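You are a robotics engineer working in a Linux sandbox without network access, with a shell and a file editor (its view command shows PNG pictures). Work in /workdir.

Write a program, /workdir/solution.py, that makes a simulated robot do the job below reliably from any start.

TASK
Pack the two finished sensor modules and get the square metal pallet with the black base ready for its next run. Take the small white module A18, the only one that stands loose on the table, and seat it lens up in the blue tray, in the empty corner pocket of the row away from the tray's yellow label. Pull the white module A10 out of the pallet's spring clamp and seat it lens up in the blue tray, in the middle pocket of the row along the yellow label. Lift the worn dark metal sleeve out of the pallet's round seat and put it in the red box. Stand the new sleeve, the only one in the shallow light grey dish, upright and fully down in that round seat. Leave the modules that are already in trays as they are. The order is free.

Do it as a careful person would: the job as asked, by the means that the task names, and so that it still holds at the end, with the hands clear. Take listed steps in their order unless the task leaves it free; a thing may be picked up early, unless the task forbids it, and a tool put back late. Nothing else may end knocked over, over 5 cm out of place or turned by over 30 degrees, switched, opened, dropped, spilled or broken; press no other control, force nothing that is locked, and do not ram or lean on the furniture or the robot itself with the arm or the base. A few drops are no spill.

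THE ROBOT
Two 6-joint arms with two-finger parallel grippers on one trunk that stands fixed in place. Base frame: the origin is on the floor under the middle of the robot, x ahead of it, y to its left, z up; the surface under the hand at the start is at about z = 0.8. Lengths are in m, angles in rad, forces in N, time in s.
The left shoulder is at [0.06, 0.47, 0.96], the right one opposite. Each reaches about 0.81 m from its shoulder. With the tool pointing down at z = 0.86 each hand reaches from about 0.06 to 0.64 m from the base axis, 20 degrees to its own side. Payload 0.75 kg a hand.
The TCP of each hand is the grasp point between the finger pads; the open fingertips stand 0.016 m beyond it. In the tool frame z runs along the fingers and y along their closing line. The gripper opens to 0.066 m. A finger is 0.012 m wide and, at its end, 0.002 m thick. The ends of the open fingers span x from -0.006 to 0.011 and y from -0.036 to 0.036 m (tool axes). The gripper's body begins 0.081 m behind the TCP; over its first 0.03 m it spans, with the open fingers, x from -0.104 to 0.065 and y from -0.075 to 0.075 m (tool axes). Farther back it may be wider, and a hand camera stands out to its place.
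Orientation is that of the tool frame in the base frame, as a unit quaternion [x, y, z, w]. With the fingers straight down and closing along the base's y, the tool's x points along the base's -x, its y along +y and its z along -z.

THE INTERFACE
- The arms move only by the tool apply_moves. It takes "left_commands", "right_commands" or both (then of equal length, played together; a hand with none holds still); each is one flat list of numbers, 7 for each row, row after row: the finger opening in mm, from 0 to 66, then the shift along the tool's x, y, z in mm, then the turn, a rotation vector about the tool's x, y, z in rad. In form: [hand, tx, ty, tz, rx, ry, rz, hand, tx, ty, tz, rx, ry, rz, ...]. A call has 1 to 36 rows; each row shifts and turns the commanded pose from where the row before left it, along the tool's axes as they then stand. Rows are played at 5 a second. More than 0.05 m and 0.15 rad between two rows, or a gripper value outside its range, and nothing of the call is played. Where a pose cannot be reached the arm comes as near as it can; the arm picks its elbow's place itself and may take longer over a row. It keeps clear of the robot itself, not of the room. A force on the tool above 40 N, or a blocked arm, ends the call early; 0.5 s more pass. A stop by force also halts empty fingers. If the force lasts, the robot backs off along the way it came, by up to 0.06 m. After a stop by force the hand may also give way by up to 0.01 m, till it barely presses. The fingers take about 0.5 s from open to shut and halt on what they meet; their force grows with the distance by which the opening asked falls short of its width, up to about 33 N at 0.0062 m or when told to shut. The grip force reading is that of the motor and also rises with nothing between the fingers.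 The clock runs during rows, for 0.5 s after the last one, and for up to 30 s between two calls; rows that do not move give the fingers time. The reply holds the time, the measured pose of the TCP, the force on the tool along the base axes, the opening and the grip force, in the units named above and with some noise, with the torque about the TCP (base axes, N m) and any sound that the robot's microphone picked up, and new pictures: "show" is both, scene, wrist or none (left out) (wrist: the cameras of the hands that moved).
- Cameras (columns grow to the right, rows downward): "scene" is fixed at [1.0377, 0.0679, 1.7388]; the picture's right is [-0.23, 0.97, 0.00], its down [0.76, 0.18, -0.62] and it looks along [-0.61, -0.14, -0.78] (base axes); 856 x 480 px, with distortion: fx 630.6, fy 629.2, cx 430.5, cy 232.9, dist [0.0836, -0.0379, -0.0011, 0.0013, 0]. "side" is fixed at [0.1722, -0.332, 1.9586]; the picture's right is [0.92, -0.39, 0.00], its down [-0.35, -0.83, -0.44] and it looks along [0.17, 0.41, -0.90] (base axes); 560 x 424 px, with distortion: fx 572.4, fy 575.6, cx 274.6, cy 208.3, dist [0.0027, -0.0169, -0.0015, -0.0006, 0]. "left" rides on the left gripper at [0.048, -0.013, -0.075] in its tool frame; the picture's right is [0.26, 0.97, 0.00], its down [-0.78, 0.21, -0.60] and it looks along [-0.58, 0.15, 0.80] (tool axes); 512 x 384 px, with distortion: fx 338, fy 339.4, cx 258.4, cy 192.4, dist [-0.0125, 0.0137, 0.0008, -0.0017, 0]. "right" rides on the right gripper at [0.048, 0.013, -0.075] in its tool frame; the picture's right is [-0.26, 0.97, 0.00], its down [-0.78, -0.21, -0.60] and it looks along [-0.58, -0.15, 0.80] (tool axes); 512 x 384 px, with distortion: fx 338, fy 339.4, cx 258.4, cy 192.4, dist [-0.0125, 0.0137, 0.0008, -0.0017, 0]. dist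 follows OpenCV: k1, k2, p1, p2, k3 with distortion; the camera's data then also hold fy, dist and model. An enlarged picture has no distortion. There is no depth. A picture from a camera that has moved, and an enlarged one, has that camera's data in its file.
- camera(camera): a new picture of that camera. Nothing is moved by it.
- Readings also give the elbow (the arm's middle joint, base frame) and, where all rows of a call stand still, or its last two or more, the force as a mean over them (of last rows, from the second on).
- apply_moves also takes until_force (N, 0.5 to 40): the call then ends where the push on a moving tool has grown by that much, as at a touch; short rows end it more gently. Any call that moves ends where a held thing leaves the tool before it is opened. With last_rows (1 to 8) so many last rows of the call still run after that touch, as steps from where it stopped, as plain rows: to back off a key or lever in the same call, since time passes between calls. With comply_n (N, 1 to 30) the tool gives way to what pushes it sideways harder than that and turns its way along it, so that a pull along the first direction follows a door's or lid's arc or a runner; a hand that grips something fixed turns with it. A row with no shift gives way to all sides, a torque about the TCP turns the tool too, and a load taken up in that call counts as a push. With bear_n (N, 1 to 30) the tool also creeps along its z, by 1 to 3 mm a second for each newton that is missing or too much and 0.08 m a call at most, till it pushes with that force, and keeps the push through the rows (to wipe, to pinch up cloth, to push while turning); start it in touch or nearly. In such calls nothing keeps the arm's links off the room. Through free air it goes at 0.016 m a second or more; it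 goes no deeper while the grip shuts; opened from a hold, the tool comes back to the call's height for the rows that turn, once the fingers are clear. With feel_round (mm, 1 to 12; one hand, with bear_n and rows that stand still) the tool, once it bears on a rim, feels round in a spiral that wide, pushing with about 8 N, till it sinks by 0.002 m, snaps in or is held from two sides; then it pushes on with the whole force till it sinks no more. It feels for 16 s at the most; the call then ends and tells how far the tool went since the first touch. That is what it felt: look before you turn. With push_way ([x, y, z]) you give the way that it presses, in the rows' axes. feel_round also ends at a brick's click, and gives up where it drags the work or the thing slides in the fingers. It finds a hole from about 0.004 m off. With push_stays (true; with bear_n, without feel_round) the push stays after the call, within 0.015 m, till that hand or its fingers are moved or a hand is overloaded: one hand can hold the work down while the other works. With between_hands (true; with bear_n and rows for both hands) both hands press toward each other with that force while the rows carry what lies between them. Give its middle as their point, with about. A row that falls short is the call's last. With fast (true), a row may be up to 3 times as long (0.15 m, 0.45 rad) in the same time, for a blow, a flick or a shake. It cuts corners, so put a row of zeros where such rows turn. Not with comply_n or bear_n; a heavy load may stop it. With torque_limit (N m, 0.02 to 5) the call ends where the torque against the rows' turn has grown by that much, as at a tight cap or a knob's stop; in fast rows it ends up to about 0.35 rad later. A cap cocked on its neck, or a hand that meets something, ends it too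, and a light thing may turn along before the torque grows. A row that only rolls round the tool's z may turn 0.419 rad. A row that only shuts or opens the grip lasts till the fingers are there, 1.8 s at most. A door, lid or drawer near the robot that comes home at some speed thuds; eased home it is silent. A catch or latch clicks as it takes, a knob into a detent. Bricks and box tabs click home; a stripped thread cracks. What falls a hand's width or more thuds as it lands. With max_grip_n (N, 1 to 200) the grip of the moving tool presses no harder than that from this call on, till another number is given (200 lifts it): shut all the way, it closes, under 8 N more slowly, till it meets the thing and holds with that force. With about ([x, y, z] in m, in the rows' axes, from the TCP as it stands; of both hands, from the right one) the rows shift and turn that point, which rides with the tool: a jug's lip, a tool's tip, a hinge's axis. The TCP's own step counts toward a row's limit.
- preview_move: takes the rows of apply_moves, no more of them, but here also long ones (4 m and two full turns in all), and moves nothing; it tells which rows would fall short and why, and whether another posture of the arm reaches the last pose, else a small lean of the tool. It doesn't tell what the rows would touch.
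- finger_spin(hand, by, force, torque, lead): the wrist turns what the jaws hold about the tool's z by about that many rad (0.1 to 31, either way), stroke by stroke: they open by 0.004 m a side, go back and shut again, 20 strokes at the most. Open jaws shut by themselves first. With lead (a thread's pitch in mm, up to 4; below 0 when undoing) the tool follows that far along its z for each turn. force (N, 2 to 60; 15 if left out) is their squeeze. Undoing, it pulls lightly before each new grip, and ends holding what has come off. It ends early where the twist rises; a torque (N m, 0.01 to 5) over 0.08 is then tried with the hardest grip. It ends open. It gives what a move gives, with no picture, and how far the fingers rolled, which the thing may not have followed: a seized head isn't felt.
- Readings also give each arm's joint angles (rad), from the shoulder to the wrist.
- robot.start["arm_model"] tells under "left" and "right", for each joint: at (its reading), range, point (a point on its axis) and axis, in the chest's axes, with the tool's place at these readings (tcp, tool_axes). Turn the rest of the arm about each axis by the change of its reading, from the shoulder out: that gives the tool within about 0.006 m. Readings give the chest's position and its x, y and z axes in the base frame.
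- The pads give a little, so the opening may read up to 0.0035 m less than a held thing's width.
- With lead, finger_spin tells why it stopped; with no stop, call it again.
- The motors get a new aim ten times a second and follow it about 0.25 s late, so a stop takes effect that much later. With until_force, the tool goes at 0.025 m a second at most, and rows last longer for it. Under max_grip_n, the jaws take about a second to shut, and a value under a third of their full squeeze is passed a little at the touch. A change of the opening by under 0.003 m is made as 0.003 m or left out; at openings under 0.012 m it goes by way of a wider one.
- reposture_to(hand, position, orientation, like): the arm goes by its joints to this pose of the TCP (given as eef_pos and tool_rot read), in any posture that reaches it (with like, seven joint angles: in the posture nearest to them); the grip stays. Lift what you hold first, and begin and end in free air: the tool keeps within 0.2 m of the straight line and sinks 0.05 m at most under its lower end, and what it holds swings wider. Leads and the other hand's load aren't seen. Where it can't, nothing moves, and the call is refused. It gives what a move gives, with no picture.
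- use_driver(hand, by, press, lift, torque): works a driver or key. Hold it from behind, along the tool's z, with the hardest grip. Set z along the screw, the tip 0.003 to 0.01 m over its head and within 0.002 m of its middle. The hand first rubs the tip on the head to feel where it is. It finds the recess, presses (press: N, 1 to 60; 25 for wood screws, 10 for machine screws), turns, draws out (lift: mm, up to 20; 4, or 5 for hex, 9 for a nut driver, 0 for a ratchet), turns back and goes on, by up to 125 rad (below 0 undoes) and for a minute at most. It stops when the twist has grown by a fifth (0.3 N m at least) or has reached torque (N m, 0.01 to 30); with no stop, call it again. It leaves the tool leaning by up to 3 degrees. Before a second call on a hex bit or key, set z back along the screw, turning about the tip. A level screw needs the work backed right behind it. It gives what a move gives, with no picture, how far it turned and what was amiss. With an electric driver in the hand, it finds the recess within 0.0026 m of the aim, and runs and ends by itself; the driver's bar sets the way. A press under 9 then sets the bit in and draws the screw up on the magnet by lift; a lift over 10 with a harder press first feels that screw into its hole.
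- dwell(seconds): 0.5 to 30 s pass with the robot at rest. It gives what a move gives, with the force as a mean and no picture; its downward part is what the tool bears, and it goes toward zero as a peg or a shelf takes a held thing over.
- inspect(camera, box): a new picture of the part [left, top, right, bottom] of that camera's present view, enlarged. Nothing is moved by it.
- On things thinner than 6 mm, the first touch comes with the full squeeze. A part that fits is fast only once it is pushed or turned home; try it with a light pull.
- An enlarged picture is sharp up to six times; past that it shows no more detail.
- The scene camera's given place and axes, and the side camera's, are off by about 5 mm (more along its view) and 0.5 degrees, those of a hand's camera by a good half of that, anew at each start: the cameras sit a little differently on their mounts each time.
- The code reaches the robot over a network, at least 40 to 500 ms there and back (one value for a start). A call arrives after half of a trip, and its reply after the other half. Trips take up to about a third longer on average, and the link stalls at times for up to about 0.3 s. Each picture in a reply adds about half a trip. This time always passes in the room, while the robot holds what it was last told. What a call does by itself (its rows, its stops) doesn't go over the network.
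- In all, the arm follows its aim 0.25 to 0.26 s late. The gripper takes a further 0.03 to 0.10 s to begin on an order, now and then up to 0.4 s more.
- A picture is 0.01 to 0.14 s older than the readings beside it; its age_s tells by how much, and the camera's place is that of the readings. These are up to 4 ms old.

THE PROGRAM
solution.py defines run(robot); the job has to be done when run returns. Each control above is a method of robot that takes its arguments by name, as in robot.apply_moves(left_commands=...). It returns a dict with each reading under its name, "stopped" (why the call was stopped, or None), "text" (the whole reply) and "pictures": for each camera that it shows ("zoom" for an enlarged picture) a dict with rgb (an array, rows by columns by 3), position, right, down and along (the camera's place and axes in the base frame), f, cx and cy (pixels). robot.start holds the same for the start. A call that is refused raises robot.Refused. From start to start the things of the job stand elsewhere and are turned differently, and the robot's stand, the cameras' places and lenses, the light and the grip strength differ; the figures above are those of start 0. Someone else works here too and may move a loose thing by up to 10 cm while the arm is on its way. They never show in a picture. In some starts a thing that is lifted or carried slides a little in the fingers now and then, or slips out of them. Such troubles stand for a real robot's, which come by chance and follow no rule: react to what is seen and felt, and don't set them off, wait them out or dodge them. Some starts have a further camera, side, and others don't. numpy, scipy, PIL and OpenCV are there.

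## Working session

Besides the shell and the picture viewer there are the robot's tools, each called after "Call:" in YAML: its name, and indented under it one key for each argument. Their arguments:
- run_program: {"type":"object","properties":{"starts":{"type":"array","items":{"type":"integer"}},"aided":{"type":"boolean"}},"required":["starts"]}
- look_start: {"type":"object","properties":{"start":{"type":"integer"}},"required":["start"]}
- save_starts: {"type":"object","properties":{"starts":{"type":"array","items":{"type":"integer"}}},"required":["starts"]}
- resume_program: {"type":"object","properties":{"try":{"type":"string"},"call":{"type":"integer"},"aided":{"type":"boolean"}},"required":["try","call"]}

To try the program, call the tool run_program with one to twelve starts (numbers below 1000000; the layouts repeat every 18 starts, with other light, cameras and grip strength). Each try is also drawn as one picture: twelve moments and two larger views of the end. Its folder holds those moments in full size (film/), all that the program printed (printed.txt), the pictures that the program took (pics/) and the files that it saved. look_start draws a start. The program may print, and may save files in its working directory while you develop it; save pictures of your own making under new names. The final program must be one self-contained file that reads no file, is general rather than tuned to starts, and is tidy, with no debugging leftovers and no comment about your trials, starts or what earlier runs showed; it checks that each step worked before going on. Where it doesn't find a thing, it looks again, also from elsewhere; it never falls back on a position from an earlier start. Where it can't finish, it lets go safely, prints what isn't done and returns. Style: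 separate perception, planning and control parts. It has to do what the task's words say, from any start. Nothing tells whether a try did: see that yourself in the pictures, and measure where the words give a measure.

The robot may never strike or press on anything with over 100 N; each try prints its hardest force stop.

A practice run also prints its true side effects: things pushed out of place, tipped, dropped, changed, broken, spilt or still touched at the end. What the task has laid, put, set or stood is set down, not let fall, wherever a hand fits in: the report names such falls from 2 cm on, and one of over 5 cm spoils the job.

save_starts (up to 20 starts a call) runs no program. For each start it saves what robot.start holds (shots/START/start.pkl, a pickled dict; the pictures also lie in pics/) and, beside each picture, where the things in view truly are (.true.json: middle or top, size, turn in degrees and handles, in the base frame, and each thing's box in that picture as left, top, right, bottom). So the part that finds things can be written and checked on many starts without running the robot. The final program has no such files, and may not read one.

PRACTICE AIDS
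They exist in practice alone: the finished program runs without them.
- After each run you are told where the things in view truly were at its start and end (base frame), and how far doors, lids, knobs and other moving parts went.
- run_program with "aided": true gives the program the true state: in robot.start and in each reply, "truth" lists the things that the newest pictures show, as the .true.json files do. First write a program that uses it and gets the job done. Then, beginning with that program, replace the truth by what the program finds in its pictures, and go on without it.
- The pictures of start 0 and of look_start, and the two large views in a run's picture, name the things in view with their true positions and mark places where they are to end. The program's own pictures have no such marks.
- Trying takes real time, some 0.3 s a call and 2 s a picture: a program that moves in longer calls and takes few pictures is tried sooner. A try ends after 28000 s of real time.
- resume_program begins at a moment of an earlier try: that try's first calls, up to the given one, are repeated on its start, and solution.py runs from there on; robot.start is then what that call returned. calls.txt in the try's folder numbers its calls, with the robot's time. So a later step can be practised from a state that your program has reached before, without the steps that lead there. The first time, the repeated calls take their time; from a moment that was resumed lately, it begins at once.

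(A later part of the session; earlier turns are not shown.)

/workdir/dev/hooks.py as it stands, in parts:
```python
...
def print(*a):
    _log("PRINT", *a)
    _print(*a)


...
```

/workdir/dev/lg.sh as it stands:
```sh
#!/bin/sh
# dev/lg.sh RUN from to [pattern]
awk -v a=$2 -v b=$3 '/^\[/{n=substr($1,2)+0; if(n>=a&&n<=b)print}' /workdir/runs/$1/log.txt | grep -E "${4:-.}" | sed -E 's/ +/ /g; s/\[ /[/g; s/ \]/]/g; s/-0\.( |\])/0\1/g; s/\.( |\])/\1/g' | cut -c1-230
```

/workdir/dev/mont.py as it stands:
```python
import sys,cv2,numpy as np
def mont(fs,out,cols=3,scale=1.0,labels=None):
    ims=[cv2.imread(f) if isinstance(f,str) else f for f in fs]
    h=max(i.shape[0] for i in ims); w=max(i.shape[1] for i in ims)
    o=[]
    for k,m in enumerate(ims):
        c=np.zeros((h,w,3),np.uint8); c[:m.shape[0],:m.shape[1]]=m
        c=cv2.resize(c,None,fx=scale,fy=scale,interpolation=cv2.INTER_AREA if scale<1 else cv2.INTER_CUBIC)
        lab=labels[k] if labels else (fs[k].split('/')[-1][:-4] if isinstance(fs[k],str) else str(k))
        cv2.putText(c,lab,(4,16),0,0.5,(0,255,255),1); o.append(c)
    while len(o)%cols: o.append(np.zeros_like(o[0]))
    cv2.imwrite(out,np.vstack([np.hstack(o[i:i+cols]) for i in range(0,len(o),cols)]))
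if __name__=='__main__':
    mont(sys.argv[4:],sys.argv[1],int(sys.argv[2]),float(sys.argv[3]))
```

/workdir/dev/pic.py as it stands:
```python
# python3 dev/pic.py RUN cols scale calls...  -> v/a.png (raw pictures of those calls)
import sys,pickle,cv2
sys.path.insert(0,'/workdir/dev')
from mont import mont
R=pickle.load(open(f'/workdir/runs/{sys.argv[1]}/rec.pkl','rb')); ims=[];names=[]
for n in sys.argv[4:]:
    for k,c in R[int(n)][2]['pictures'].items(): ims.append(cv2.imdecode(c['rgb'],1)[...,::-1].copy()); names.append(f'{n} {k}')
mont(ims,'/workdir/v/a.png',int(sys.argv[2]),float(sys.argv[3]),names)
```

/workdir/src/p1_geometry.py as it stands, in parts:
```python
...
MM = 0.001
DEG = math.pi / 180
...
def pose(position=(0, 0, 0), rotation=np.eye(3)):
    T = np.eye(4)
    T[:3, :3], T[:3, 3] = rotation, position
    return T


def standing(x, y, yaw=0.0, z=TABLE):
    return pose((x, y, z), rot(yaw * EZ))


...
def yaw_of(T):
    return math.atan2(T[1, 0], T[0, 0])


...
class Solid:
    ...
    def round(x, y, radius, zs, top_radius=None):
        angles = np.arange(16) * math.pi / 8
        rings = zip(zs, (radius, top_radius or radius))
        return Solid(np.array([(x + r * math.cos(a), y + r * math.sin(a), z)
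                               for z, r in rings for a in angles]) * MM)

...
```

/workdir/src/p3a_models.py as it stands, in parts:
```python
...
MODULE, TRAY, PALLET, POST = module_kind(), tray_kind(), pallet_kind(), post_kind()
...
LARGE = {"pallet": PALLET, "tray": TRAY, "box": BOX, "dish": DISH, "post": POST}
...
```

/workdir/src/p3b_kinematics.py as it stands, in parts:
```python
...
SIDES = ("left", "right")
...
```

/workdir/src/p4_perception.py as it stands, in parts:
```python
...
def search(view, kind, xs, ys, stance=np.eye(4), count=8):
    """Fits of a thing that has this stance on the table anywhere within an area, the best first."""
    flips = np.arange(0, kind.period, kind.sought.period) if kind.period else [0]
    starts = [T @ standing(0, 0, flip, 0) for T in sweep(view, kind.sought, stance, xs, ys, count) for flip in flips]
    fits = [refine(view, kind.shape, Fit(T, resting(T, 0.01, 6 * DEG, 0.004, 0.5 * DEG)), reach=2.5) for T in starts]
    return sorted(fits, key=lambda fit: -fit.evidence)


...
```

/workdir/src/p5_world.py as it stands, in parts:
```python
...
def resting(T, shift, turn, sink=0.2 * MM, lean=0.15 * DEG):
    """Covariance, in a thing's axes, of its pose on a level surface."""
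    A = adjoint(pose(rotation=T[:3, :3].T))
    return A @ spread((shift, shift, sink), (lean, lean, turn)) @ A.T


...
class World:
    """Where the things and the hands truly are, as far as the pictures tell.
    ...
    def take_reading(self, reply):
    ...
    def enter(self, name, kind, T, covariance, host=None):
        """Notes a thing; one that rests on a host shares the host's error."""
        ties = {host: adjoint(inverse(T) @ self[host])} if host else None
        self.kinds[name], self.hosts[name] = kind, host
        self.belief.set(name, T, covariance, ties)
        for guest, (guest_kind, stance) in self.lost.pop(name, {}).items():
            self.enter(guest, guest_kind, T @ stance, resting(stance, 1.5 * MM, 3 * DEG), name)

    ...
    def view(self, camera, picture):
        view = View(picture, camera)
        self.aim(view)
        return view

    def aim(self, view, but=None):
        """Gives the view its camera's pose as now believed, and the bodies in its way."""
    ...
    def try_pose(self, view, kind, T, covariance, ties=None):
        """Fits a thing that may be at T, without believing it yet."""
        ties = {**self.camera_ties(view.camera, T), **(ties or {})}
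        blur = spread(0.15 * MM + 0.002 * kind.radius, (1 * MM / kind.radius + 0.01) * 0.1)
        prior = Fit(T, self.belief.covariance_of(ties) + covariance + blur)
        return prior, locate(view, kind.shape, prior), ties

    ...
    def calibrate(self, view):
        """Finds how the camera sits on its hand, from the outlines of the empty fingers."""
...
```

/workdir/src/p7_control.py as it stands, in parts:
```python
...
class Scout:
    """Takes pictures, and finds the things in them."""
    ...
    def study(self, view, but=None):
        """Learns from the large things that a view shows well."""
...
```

View /workdir/v/a.png

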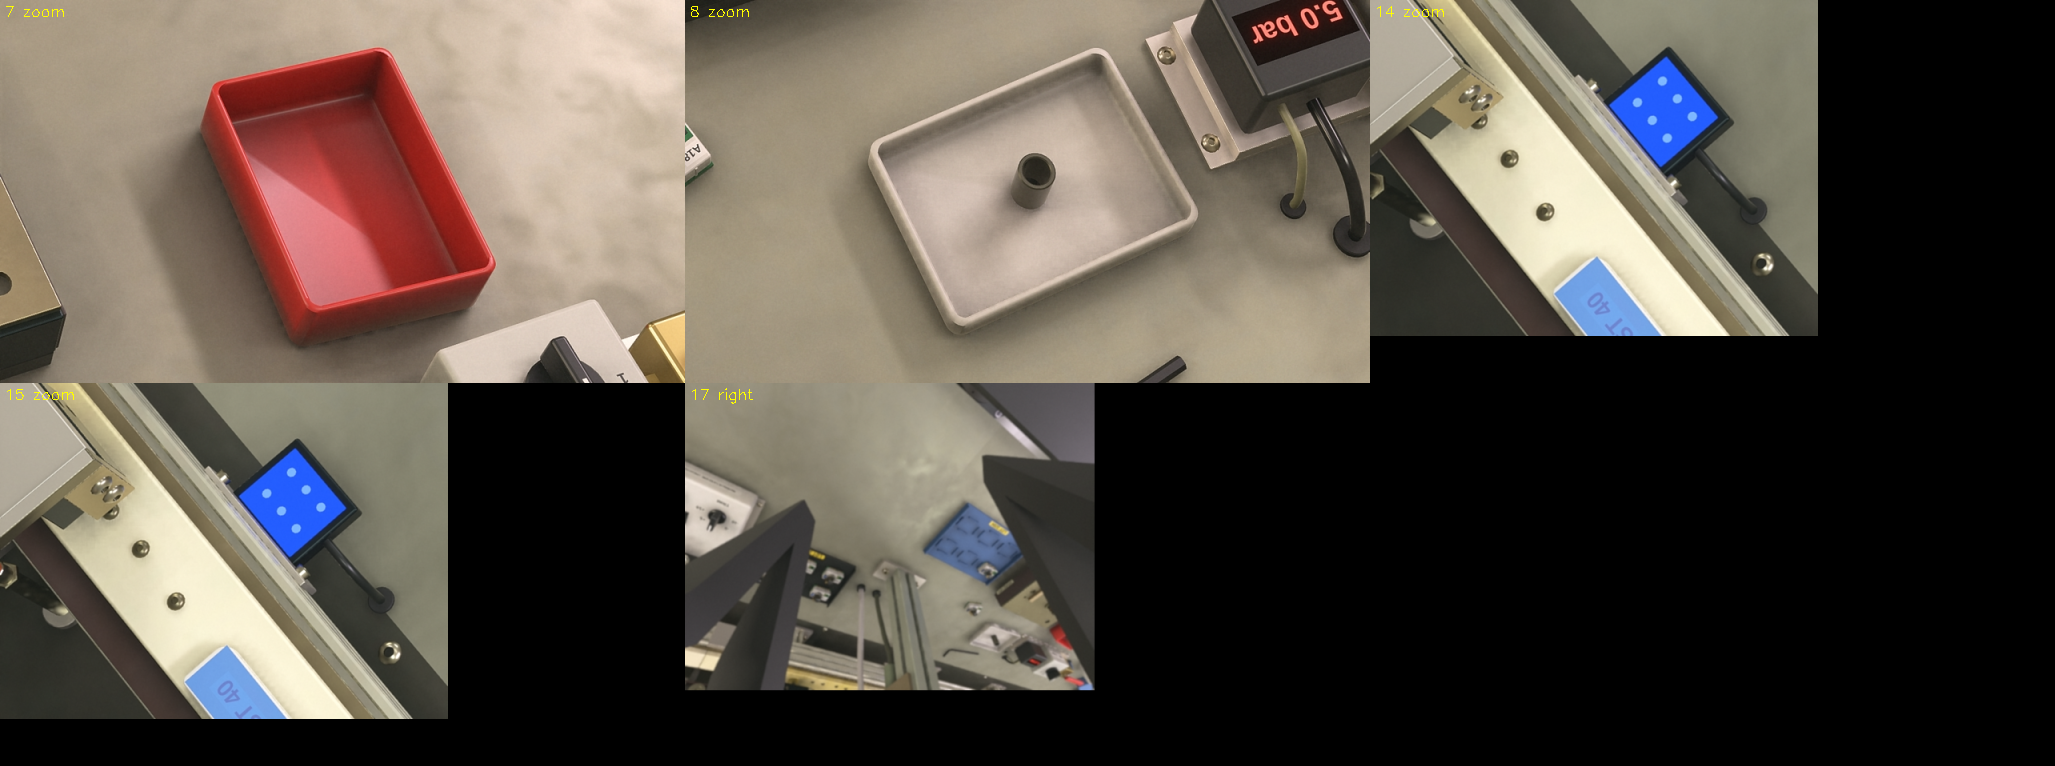

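```bash
cd /workdir && cat dev/replay.py; ls runs | wc -l; ls runs/*/rec.pkl | wc -l; du -sh runs; df -h /workdir | tail -1; ls shots | wc -l; python3 dev/pic.py 021_start81 2 1.0 4 9 13 16 >/dev/null; python3 - <<'E'
import pickle
R=pickle.load(open('/workdir/runs/021_start81/rec.pkl','rb'))
print([(i,R[i][0],R[i][1].get('camera')) for i in range(1,19)])
E
```

```text
# python3 dev/replay.py RUN [old]: replays recorded replies through the current (or that run's) code; overlays in /tmp/rp
import sys,os,pickle,glob,shutil,cv2
run_dir='/workdir/runs/'+sys.argv[1]
shutil.rmtree('/tmp/rp',ignore_errors=True); os.makedirs('/tmp/rp'); os.environ['DRAW']='/tmp/rp'
src=open(run_dir+'/solution.py').read() if len(sys.argv)>2 else ''.join(open(f).read() for f in sorted(glob.glob('/workdir/src/p*.py'))+['/workdir/dev/hooks.py'])
open('/tmp/rp/src.py','w').write(src)
G={}; exec(compile(src,'/tmp/rp/src.py','exec'),G)
REC=pickle.load(open(run_dir+'/rec.pkl','rb'))
def fat(rep): return dict(rep,pictures={k:dict(c,rgb=cv2.imdecode(c['rgb'],1)) for k,c in rep['pictures'].items()})
class End(BaseException): pass
class Fake:
    class Refused(Exception): pass
    def __init__(s): s.start=fat(REC[0][2]); s.i=0
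    def __getattr__(s,name):
        def call(**kw):
            s.i+=1
            if s.i>=len(REC) or REC[s.i][0]!=name: raise End(f'diverged at {s.i}')
            return fat(REC[s.i][2])
        return call
G['run'](Fake())
107
95
8.1G	runs
/dev/vda        252G   11G   72G  13% /
18
[(1, 'apply_moves', None), (2, 'apply_moves', None), (3, 'apply_moves', None), (4, 'camera', 'scene'), (5, 'inspect', 'scene'), (6, 'inspect', 'scene'), (7, 'inspect', 'scene'), (8, 'inspect', 'scene'), (9, 'inspect', 'scene'), (10, 'inspect', 'scene'), (11, 'inspect', 'scene'), (12, 'inspect', 'scene'), (13, 'camera', 'side'), (14, 'inspect', 'side'), (15, 'inspect', 'side'), (16, 'camera', 'left'), (17, 'camera', 'right'), (18, 'apply_moves', None)]
```

View /workdir/v/a.png

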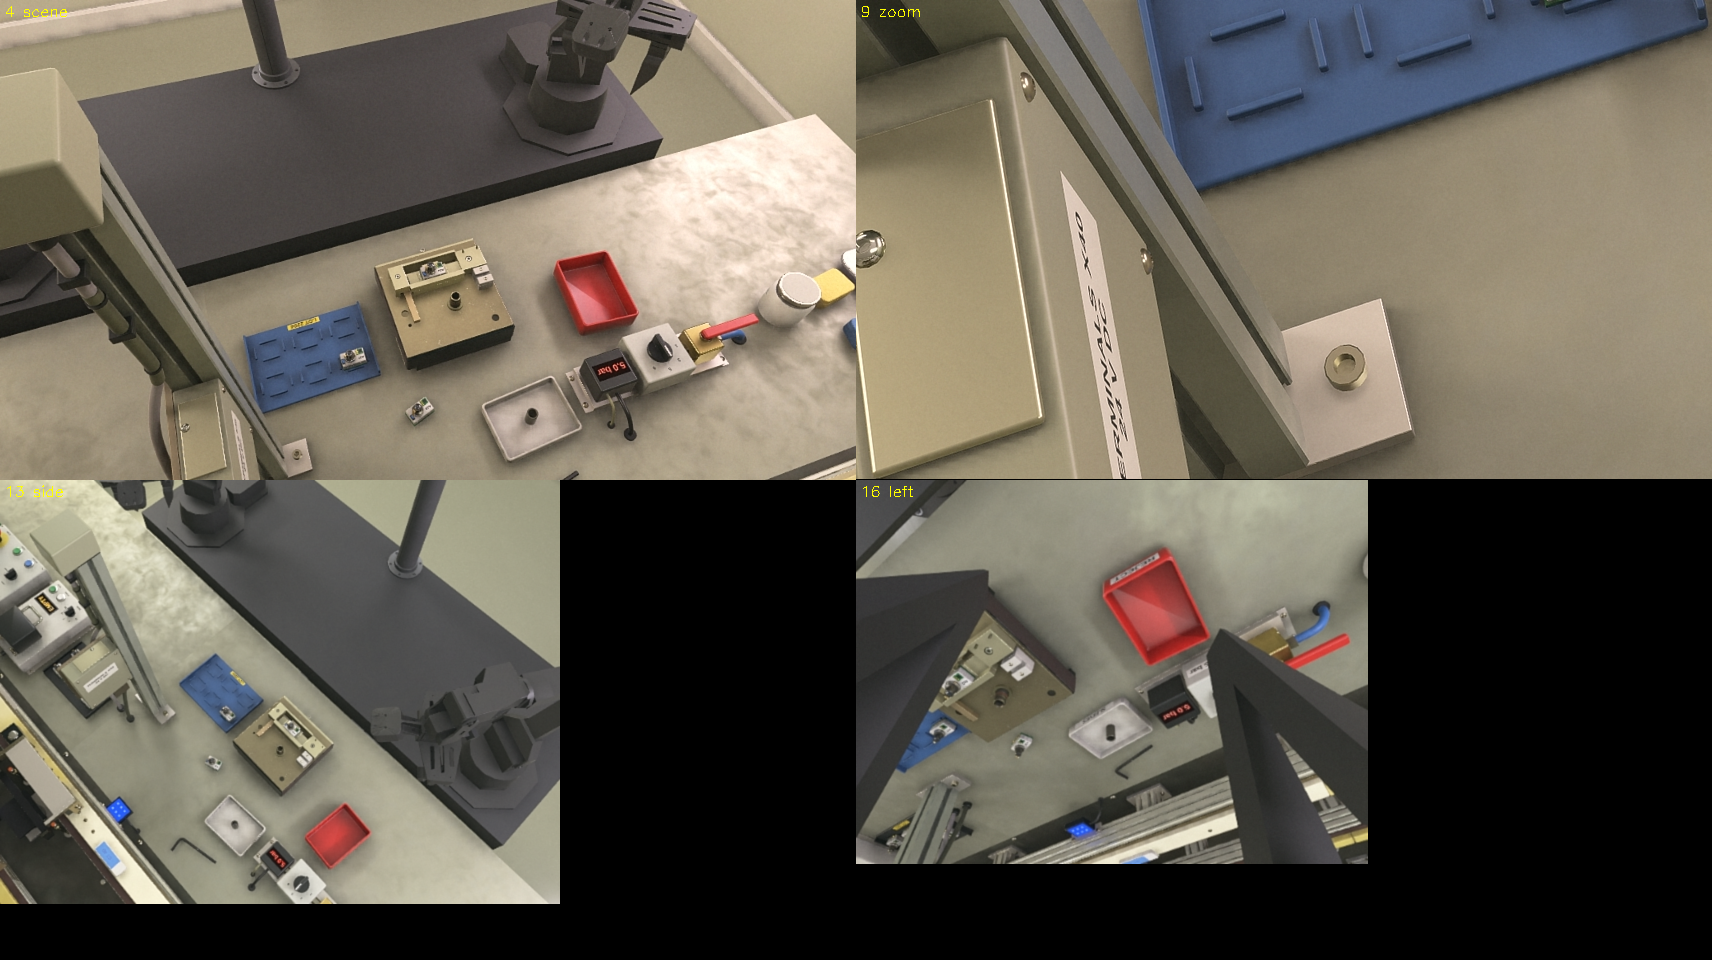

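```bash
cd /workdir && cat > dev/post2.py <<'E'
import sys,glob,pickle,re,time,os
src=''.join(open(f).read() for f in sorted(glob.glob('/workdir/src/p*.py'))); exec(src)
def fat(rep): return dict(rep,pictures={k:dict(c,rgb=cv2.imdecode(c['rgb'],1)) for k,c in rep['pictures'].items()})
def load(d):
    cache=f'/tmp/sv_{os.path.basename(d)}.pkl'
    if not os.path.exists(cache):
        R=pickle.load(open(d+'/rec.pkl','rb'))[:40]; out=[R[0]]; 
        for r in R[1:]:
            if r[0]=='apply_moves' and any(x[0]=='camera' for x in out): break
            if r[0]!='inspect': out.append(r)
        pickle.dump(out,open(cache,'wb'))
    R=pickle.load(open(cache,'rb'))
    S=eval(re.search(r"SURVEY (\{.*?\}) \{",open(d+'/log.txt').read())[1])
    w=World(fat(R[0][2])); sc=Scout(None,w); views=[]
    for r in R[1:]:
        if r[0]=='apply_moves': w.take_reading(r[2])
    for n in ('pallet','tray','box','dish'):
        if n in S: T=standing(S[n][0]*MM,S[n][1]*MM,S[n][2]*DEG); w.enter(n,LARGE[n],T,resting(T,.006,1*DEG))
    for r in R[1:]:
        if r[0]=='camera':
            c=r[1]['camera']; v=w.view(c,fat(r[2])['pictures'][c])
            if c in SIDES: w.calibrate(v)
            sc.study(v); views.append(v)
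    for v in views: w.aim(v)
    return w,sc,views,S
if __name__=='__main__':
  ds=sorted(os.path.dirname(f) for f in glob.glob('/workdir/runs/0[12]*/rec.pkl') if int(f.split('/')[-2][:3])>=13)
  ds=list({d.split('_')[-1]:d for d in ds}.values())
  for d in ds[int(sys.argv[1])::2]:
    w,sc,views,S=load(d); t0=time.time()
    true=np.array(S['post'][:2])*MM if not d.endswith('81') else np.array([.487,-.156])
    G=[(v.camera[:2],f) for v in views for f in search(v,POST,*Scout.AREA)[:3]]
    rows=[]
    for c,f in G:
        T=standing(*f.pose[:2,3],yaw_of(f.pose))
        ev=[w.try_pose(v,POST,T,resting(T,4*MM,2*DEG))[1].evidence for v in views]
        rows.append((np.linalg.norm(T[:2,3]-true)<.012 and abs(yaw_of(T))<.2,sum(ev),c,ev))
    g=max([r for r in rows if r[0]],key=lambda r:r[1],default=(0,0,'',[])); b=max([r for r in rows if not r[0]],key=lambda r:r[1])
    print(d[-2:],'true %.2f'%g[1],np.round(g[3],2),''.join(sorted({r[2]+' ' for r in rows if r[0]})),'| false %.2f'%b[1],np.round(b[3],2),'%.0fs'%(time.time()-t0),flush=True)
E
cd dev; (python3 post2.py 0 > /tmp/p0.txt 2>&1 &) ; timeout 560 python3 post2.py 1 > /tmp/p1.txt 2>&1; cat /tmp/p0.txt /tmp/p1.txt | sed -E 's/ +/ /g' | cut -c1-120
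```

```text
10 true 2.11 [0.59 0.52 0.47 0.52] le ri sc si | false 1.78 [0.51 0.35 0.45 0.47] 31s
13 true 2.07 [0.62 0.42 0.49 0.54] le ri sc si | false 1.79 [0.49 0.37 0.46 0.47] 28s
15 true 1.53 [0.58 0.4 0.26 0.29] le sc si | false 1.17 [0.44 0.28 0.25 0.2 ] 30s
17 true 1.90 [0.47 0.55 0.35 0.53] le ri sc si | false 1.62 [0.45 0.36 0.32 0.48] 26s
t8 true 2.09 [0.57 0.51 0.48 0.53] le ri sc si | false 1.58 [0.38 0.27 0.45 0.48] 25s
18 true 2.16 [0.63 0.48 0.51 0.53] le ri sc si | false 1.66 [0.46 0.23 0.48 0.5 ] 26s
20 true 2.11 [0.53 0.61 0.45 0.52] le ri si | false 1.53 [0.23 0.42 0.43 0.44] 27s
22 true 2.00 [0.48 0.54 0.43 0.55] le ri sc si | false 1.50 [0.43 0.19 0.4 0.48] 25s
24 true 1.90 [0.39 0.53 0.46 0.52] le | false 1.88 [0.38 0.52 0.46 0.51] 26s
26 true 1.99 [0.57 0.42 0.47 0.53] le sc si | false 2.02 [0.57 0.44 0.47 0.54] 26s
28 true 2.09 [0.61 0.46 0.48 0.53] le ri sc si | false 1.88 [0.53 0.4 0.46 0.49] 29s
30 true 2.24 [0.64 0.54 0.54 0.52] le sc si | false 2.24 [0.64 0.54 0.54 0.53] 26s
35 true 2.10 [0.63 0.61 0.33 0.53] le ri sc si | false 1.55 [0.43 0.33 0.3 0.48] 29s
37 true 2.17 [0.66 0.54 0.47 0.51] le ri sc si | false 1.72 [0.44 0.39 0.44 0.46] 28s
41 true 2.19 [0.58 0.56 0.53 0.53] le ri sc si | false 1.77 [0.46 0.35 0.5 0.45] 30s
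44 true 0.51 [0.22 0.06 0.16 0.07] sc | false 1.80 [0.35 0.46 0.43 0.56] 25s
46 true 2.26 [0.68 0.56 0.48 0.54] le ri sc si | false 1.78 [0.46 0.38 0.45 0.48] 30s
11 true 1.59 [0.57 0.52 0.16 0.33] le sc si | false 1.12 [0.43 0.29 0.16 0.26] 27s
14 true 2.10 [0.55 0.61 0.4 0.53] le ri sc si | false 1.55 [0.47 0.24 0.38 0.46] 27s
16 true 1.91 [0.64 0.41 0.38 0.48] le ri sc si | false 1.68 [0.54 0.34 0.34 0.45] 27s
t7 true 2.15 [0.6 0.55 0.47 0.52] le ri sc si | false 1.53 [0.34 0.3 0.43 0.46] 28s
t9 true 2.24 [0.68 0.52 0.51 0.53] le ri sc si | false 1.74 [0.49 0.31 0.48 0.46] 28s
19 true 2.14 [0.61 0.55 0.46 0.52] le sc si | false 2.15 [0.61 0.55 0.46 0.53] 28s
21 true 2.18 [0.62 0.58 0.45 0.53] le ri si | false 1.59 [0.28 0.42 0.43 0.46] 27s
23 true 2.22 [0.6 0.53 0.53 0.55] le ri sc si | false 1.87 [0.52 0.38 0.51 0.47] 28s
25 true 2.15 [0.69 0.48 0.45 0.53] le ri sc si | false 1.60 [0.48 0.24 0.4 0.48] 30s
27 true 2.17 [0.56 0.6 0.48 0.52] le ri sc si | false 1.84 [0.45 0.47 0.46 0.46] 24s
29 true 1.59 [0.54 0.52 0.16 0.36] sc si | false 1.11 [0.42 0.25 0.16 0.28] 24s
32 true 2.13 [0.56 0.61 0.4 0.56] le ri si | false 1.53 [0.33 0.35 0.38 0.47] 29s
36 true 2.22 [0.55 0.62 0.54 0.52] le ri sc si | false 1.66 [0.34 0.35 0.5 0.46] 27s
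40 true 2.20 [0.62 0.6 0.44 0.55] le ri sc si | false 1.87 [0.49 0.48 0.41 0.49] 27s
43 true 2.11 [0.61 0.54 0.44 0.52] le ri sc si | false 1.63 [0.4 0.35 0.4 0.48] 30s
45 true 2.13 [0.64 0.5 0.5 0.5 ] le ri sc si | false 1.69 [0.5 0.29 0.47 0.43] 29s
47 true 1.65 [0.59 0.53 0.25 0.29] le sc si | false 1.20 [0.44 0.29 0.24 0.22] 25s
```

```bash
cd /workdir && pkill -f post2.py; dev/lg.sh 021_start81 65 73 "bend|held|STEER|LETGO|tray" | cut -c1-140; echo; dev/lg.sh 021_start81 84 105 "held|STEER|LETGO" | cut -c1-110
```

```text
[65] bend 1.54 dq [1 -470 814 -116 -275 317] miss [-0.2 -3.4 1.8 -5 5 3.1] mm [-0.3 1.5 -1.2]
[65] held A18 still 0.64 slid 0.64 [0 -0.1 0.2 -0.2 0 0] true [-2 1 52] tilt 1
[65] obs ri tray sc 0.37 n 360 sh 0.43 sd 7.7 chi 0 inn [1.9 0.2 1.7 0 -0.1 0] 
[66] bend 1.55 dq [-3 41 15 -28 -49 33] miss [-1.4 1.5 1.4 -0.9 0.1 0.3] mm [-0.2 1.1 1.1]
[66] held A18 still 0.67 slid 0.67 [0 -0.1 0.1 -0.1 0 0] true [0 1 31] tilt 0
[66] obs ri tray sc 0.38 n 329 sh 0.38 sd 1.1 chi 0 inn [0.1 0 0.1 0.1 0 0] 
[66] STEER 1 miss [-0.3 1.2 1]
[67] bend 1.56 dq [-2 20 8 -10 -24 13] miss [1.4 1.3 1.5 -2.2 0.6 2.1] mm [0.7 0.3 1]
[67] held A18 still 0.68 slid 0.68 [0 0 0.1 0 0.1 0] true [1 0 22] tilt 0
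[67] obs ri tray sc 0.33 n 329 sh 0.38 sd 0.9 chi 0 inn [0 0.2 -0.1 0 0 0] 
[68] bend 1.56 dq [2 2 1 -2 1 2] miss [-1.3 -1.4 -4.2 4.1 2.5 -4.5] mm [-0.8 -0.7 -1.6]
[68] held A18 still 0.69 slid 0.69 [0 -0.1 0.1 -0.1 0 0] true [-1 -1 19] tilt 0
[68] obs ri tray sc 0.54 n 268 sh 0.33 sd 0.9 chi 0 inn [0.1 0.1 0 0 0 0] 
[69] bend 1.56 dq [-1 -1 -4 4 2 -4] miss [1.8 1.6 -4.5 -3 2.6 3.2] mm [-0.4 -1.2 -0.6]
[69] held A18 still 0.68 slid 0.68 [0 0 0.1 -0.1 0 0] true [0 -1 20] tilt 0
[69] obs ri tray sc 0.37 n 318 sh 0.37 sd 0.8 chi 0 inn [0 -0.1 0 0 0 0] 
[70] bend 1.56 dq [2 2 -4 -3 3 4] miss [-0.8 3.1 -1.1 0.8 -1.2 -1.5] mm [-0.3 0 1.2]
[70] held A18 still 0.68 slid 0.68 [0 0 0.1 -0.1 0.1 0] true [0 0 22] tilt 0
[70] obs ri tray sc 0.38 n 322 sh 0.37 sd 0.8 chi 0 inn [-0.2 -0.1 0 0 0 0.1] 
[70] STEER 4 miss [-0.1 0.1 1.2]
[71] bend 1.57 dq [-1 17 3 -7 -18 9] miss [0.5 1.9 -1.7 1.7 5.4 -0.3] mm [0.4 0.6 0.7]
[71] held A18 still 0.71 slid 0.71 [0 0 0.1 -0.1 0 0] true [0 0 15] tilt 1
[71] obs ri tray sc 0.40 n 319 sh 0.36 sd 0.9 chi 0 inn [0.2 -0.1 0 0 -0.1 0] 
[72] TRUTH A18 was held [391 -124 820] [392 -128 819] tilt 0 yaw -90.0
[72] TRUTH pk18 was held [391 -124 805] [391 -129 805] tilt None yaw -90.0
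[72] TRUTH A10 was held [337 -70 819] [337 -76 819] tilt 0 yaw -90.0
[72] TRUTH pk10 was held [337 -70 805] [338 -75 805] tilt None yaw -90.0
[72] LETGO A18 settled 0.70 askew 0.70 [4.1 0.3 -0.6 0 -0.4 0] [4.3 0.3 -0.7 -0.1 -1.1 0.1] true [1 1 14] tilt 0
[73] bend 1.58 dq [34 -116 8 38 109 -26] miss [0.7 2.3 -3.5 2 1.5 -0.1] mm [0 -0.9 0.2]
[73] obs ri tray sc 0.49 n 401 sh 0.53 sd 1.6 chi 21 inn [0.3 -4.6 -0.1 -0.2 0.1 -0.3] 

[84] held new still 0.61 slid 0.61 [0 0.1 0.1 0.1 0 0] true [1 -1 51] tilt 1
[85] held new still 0.54 slid 0.55 [-0.1 0 0.1 0 0 0] true [0 0 27] tilt 0
[85] STEER 1 miss [0.1 0.1 -1]
[86] held new still 0.52 slid 0.53 [-0.2 0.1 0.2 0.2 0.2 0] true [0 -1 20] tilt 0
[87] held new still 0.53 slid 0.55 [-2.8 1.2 1.8 2 3.9 0] true [-1 1 19] tilt 0
[88] held new still 0.54 slid 0.55 [-5.2 2.4 3.5 4 7.3 0] true [1 -1 19] tilt 1
[89] held new still 0.59 slid 0.64 [-2.7 1.2 1.7 2.2 4 0] true [0 -1 17] tilt 0
[89] STEER 4 miss [0.2 -0.5 -2.1]
[90] held new still 0.58 slid 0.63 [-2.8 1.2 1.8 2.2 4 0] true [0 -1 15] tilt 1
[91] held new still 0.57 slid 0.63 [-2.8 1.2 1.9 2.1 3.7 0] true [0 -1 15] tilt 1
[92] held new still 0.51 slid 0.52 [0 0.1 0.3 0 -0.6 0] true [-1 1 25] tilt 1
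[93] held new still 0.52 slid 0.52 [-0.1 0.1 0.4 -0.1 -0.5 0] true [0 0 29] tilt 1
[93] STEER 2 miss [0.2 -0.3 0.7]
[94] held new still 0.54 slid 0.59 [-3.5 1.7 2.5 2.8 4.5 0] true [-1 -1 19] tilt 1
[95] held new still 0.54 slid 0.62 [-2.6 1.1 1.8 1.7 3.3 0] true [-1 0 19] tilt 1
[95] STEER 2 miss [-0.1 -0.2 0.1]
[96] held new still 0.59 slid 0.59 [-0.9 0.3 0.8 0.3 1 0] true [0 -2 15] tilt 1
[97] held new still 0.58 slid 0.58 [-0.4 0.3 0.6 0.4 0.2 0] true [0 -2 15] tilt 1
[98] held new still 0.51 slid 0.52 [-0.2 0.1 0.5 0 -0.1 0] true [-1 1 28] tilt 0
[98] STEER 1 miss [-0.2 1.4 -0.5]
[99] held new still 0.54 slid 0.58 [-3 1.2 2.1 1.9 4.3 0] true [-1 0 19] tilt 0
[100] held new still 0.51 slid 0.57 [-4.2 2.1 3.4 3.2 5.3 0] true [-1 0 20] tilt 1
[101] held new still 0.53 slid 0.60 [-3.2 1.4 2.4 2.2 4.4 0] true [-1 0 19] tilt 0
[101] STEER 3 miss [0.3 -0.5 0]
[102] held new still 0.59 slid 0.62 [-1.4 0.6 1.2 1 2.4 0] true [0 -1 15] tilt 1
[103] held new still 0.53 slid 0.54 [-0.7 0.5 0.8 1 1.3 0] true [-1 -1 12] tilt 1
[104] LETGO new settled 0.59 askew 0.58 [-0.6 0.4 0.7 0.5 0.4 0] [0.4 0.5 -0.1 1.5 -0.9 0.7] true [-1 -1 11] t
```

```bash
cd /workdir && for d in runs/01[3-7]_* runs/021_*; do grep -E "SLID" $d/log.txt | python3 -c "
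import sys,re
o=[]
for l in sys.stdin:
    m=re.search(r'\[(\d+)\]\s+held (\w+) still (\S+) slid (\S+) \[(.*?)\]',l); v=[float(x) for x in m[5].split()]
    if v[2]<-1.1 and abs(v[0])+abs(v[1])<2.5: o.append('%s@%s:%.1f'%(m[2],m[1],-v[2]))
if o: print('${d##*/}'[4:].replace('start',''),*o[:7],end=' | ')
"; done; echo; grep -l "left the tool" runs/*/printed.txt
```

```text
10 A10@42:3.6 A10@44:1.5 | 11 worn@26:1.2 A18@62:2.7 | 13 A10@119:2.9 A18@253:4.5 | 19 A10@65:3.4 | 22 A18@117:2.9 | 23 worn@27:2.4 | 24 worn@23:2.6 | 25 A10@87:1.3 | 7 worn@25:1.5 A18@126:1.6 | 29 A18@63:4.5 A18@66:2.7 new@129:2.3 new@168:1.3 | 32 A18@79:3.3 | 36 A18@78:1.4 | 37 worn@22:1.6 A18@61:1.3 | 40 A10@36:3.4 | 41 worn@23:1.3 A10@36:3.3 A10@60:3.9 | 43 new@117:1.7 | 44 A10@38:3.3 A18@85:3.5 | 46 A18@73:8.3 | 48 A10@38:3.8 | 49 A18@66:2.8 | 51 A18@57:2.6 | 56 A18@65:5.8 | 59 A18@98:2.6 | 76 worn@24:1.6 | 79 worn@26:1.2 A18@457:2.9 | 80 A10@38:2.6 | 83 worn@22:2.9 | 84 A10@39:3.0 | 
runs/015_start43/printed.txt
runs/020_start68/printed.txt
runs/020_start69/printed.txt
runs/020_start70/printed.txt
runs/020_start71/printed.txt
runs/020_start72/printed.txt
runs/021_start79/printed.txt
```

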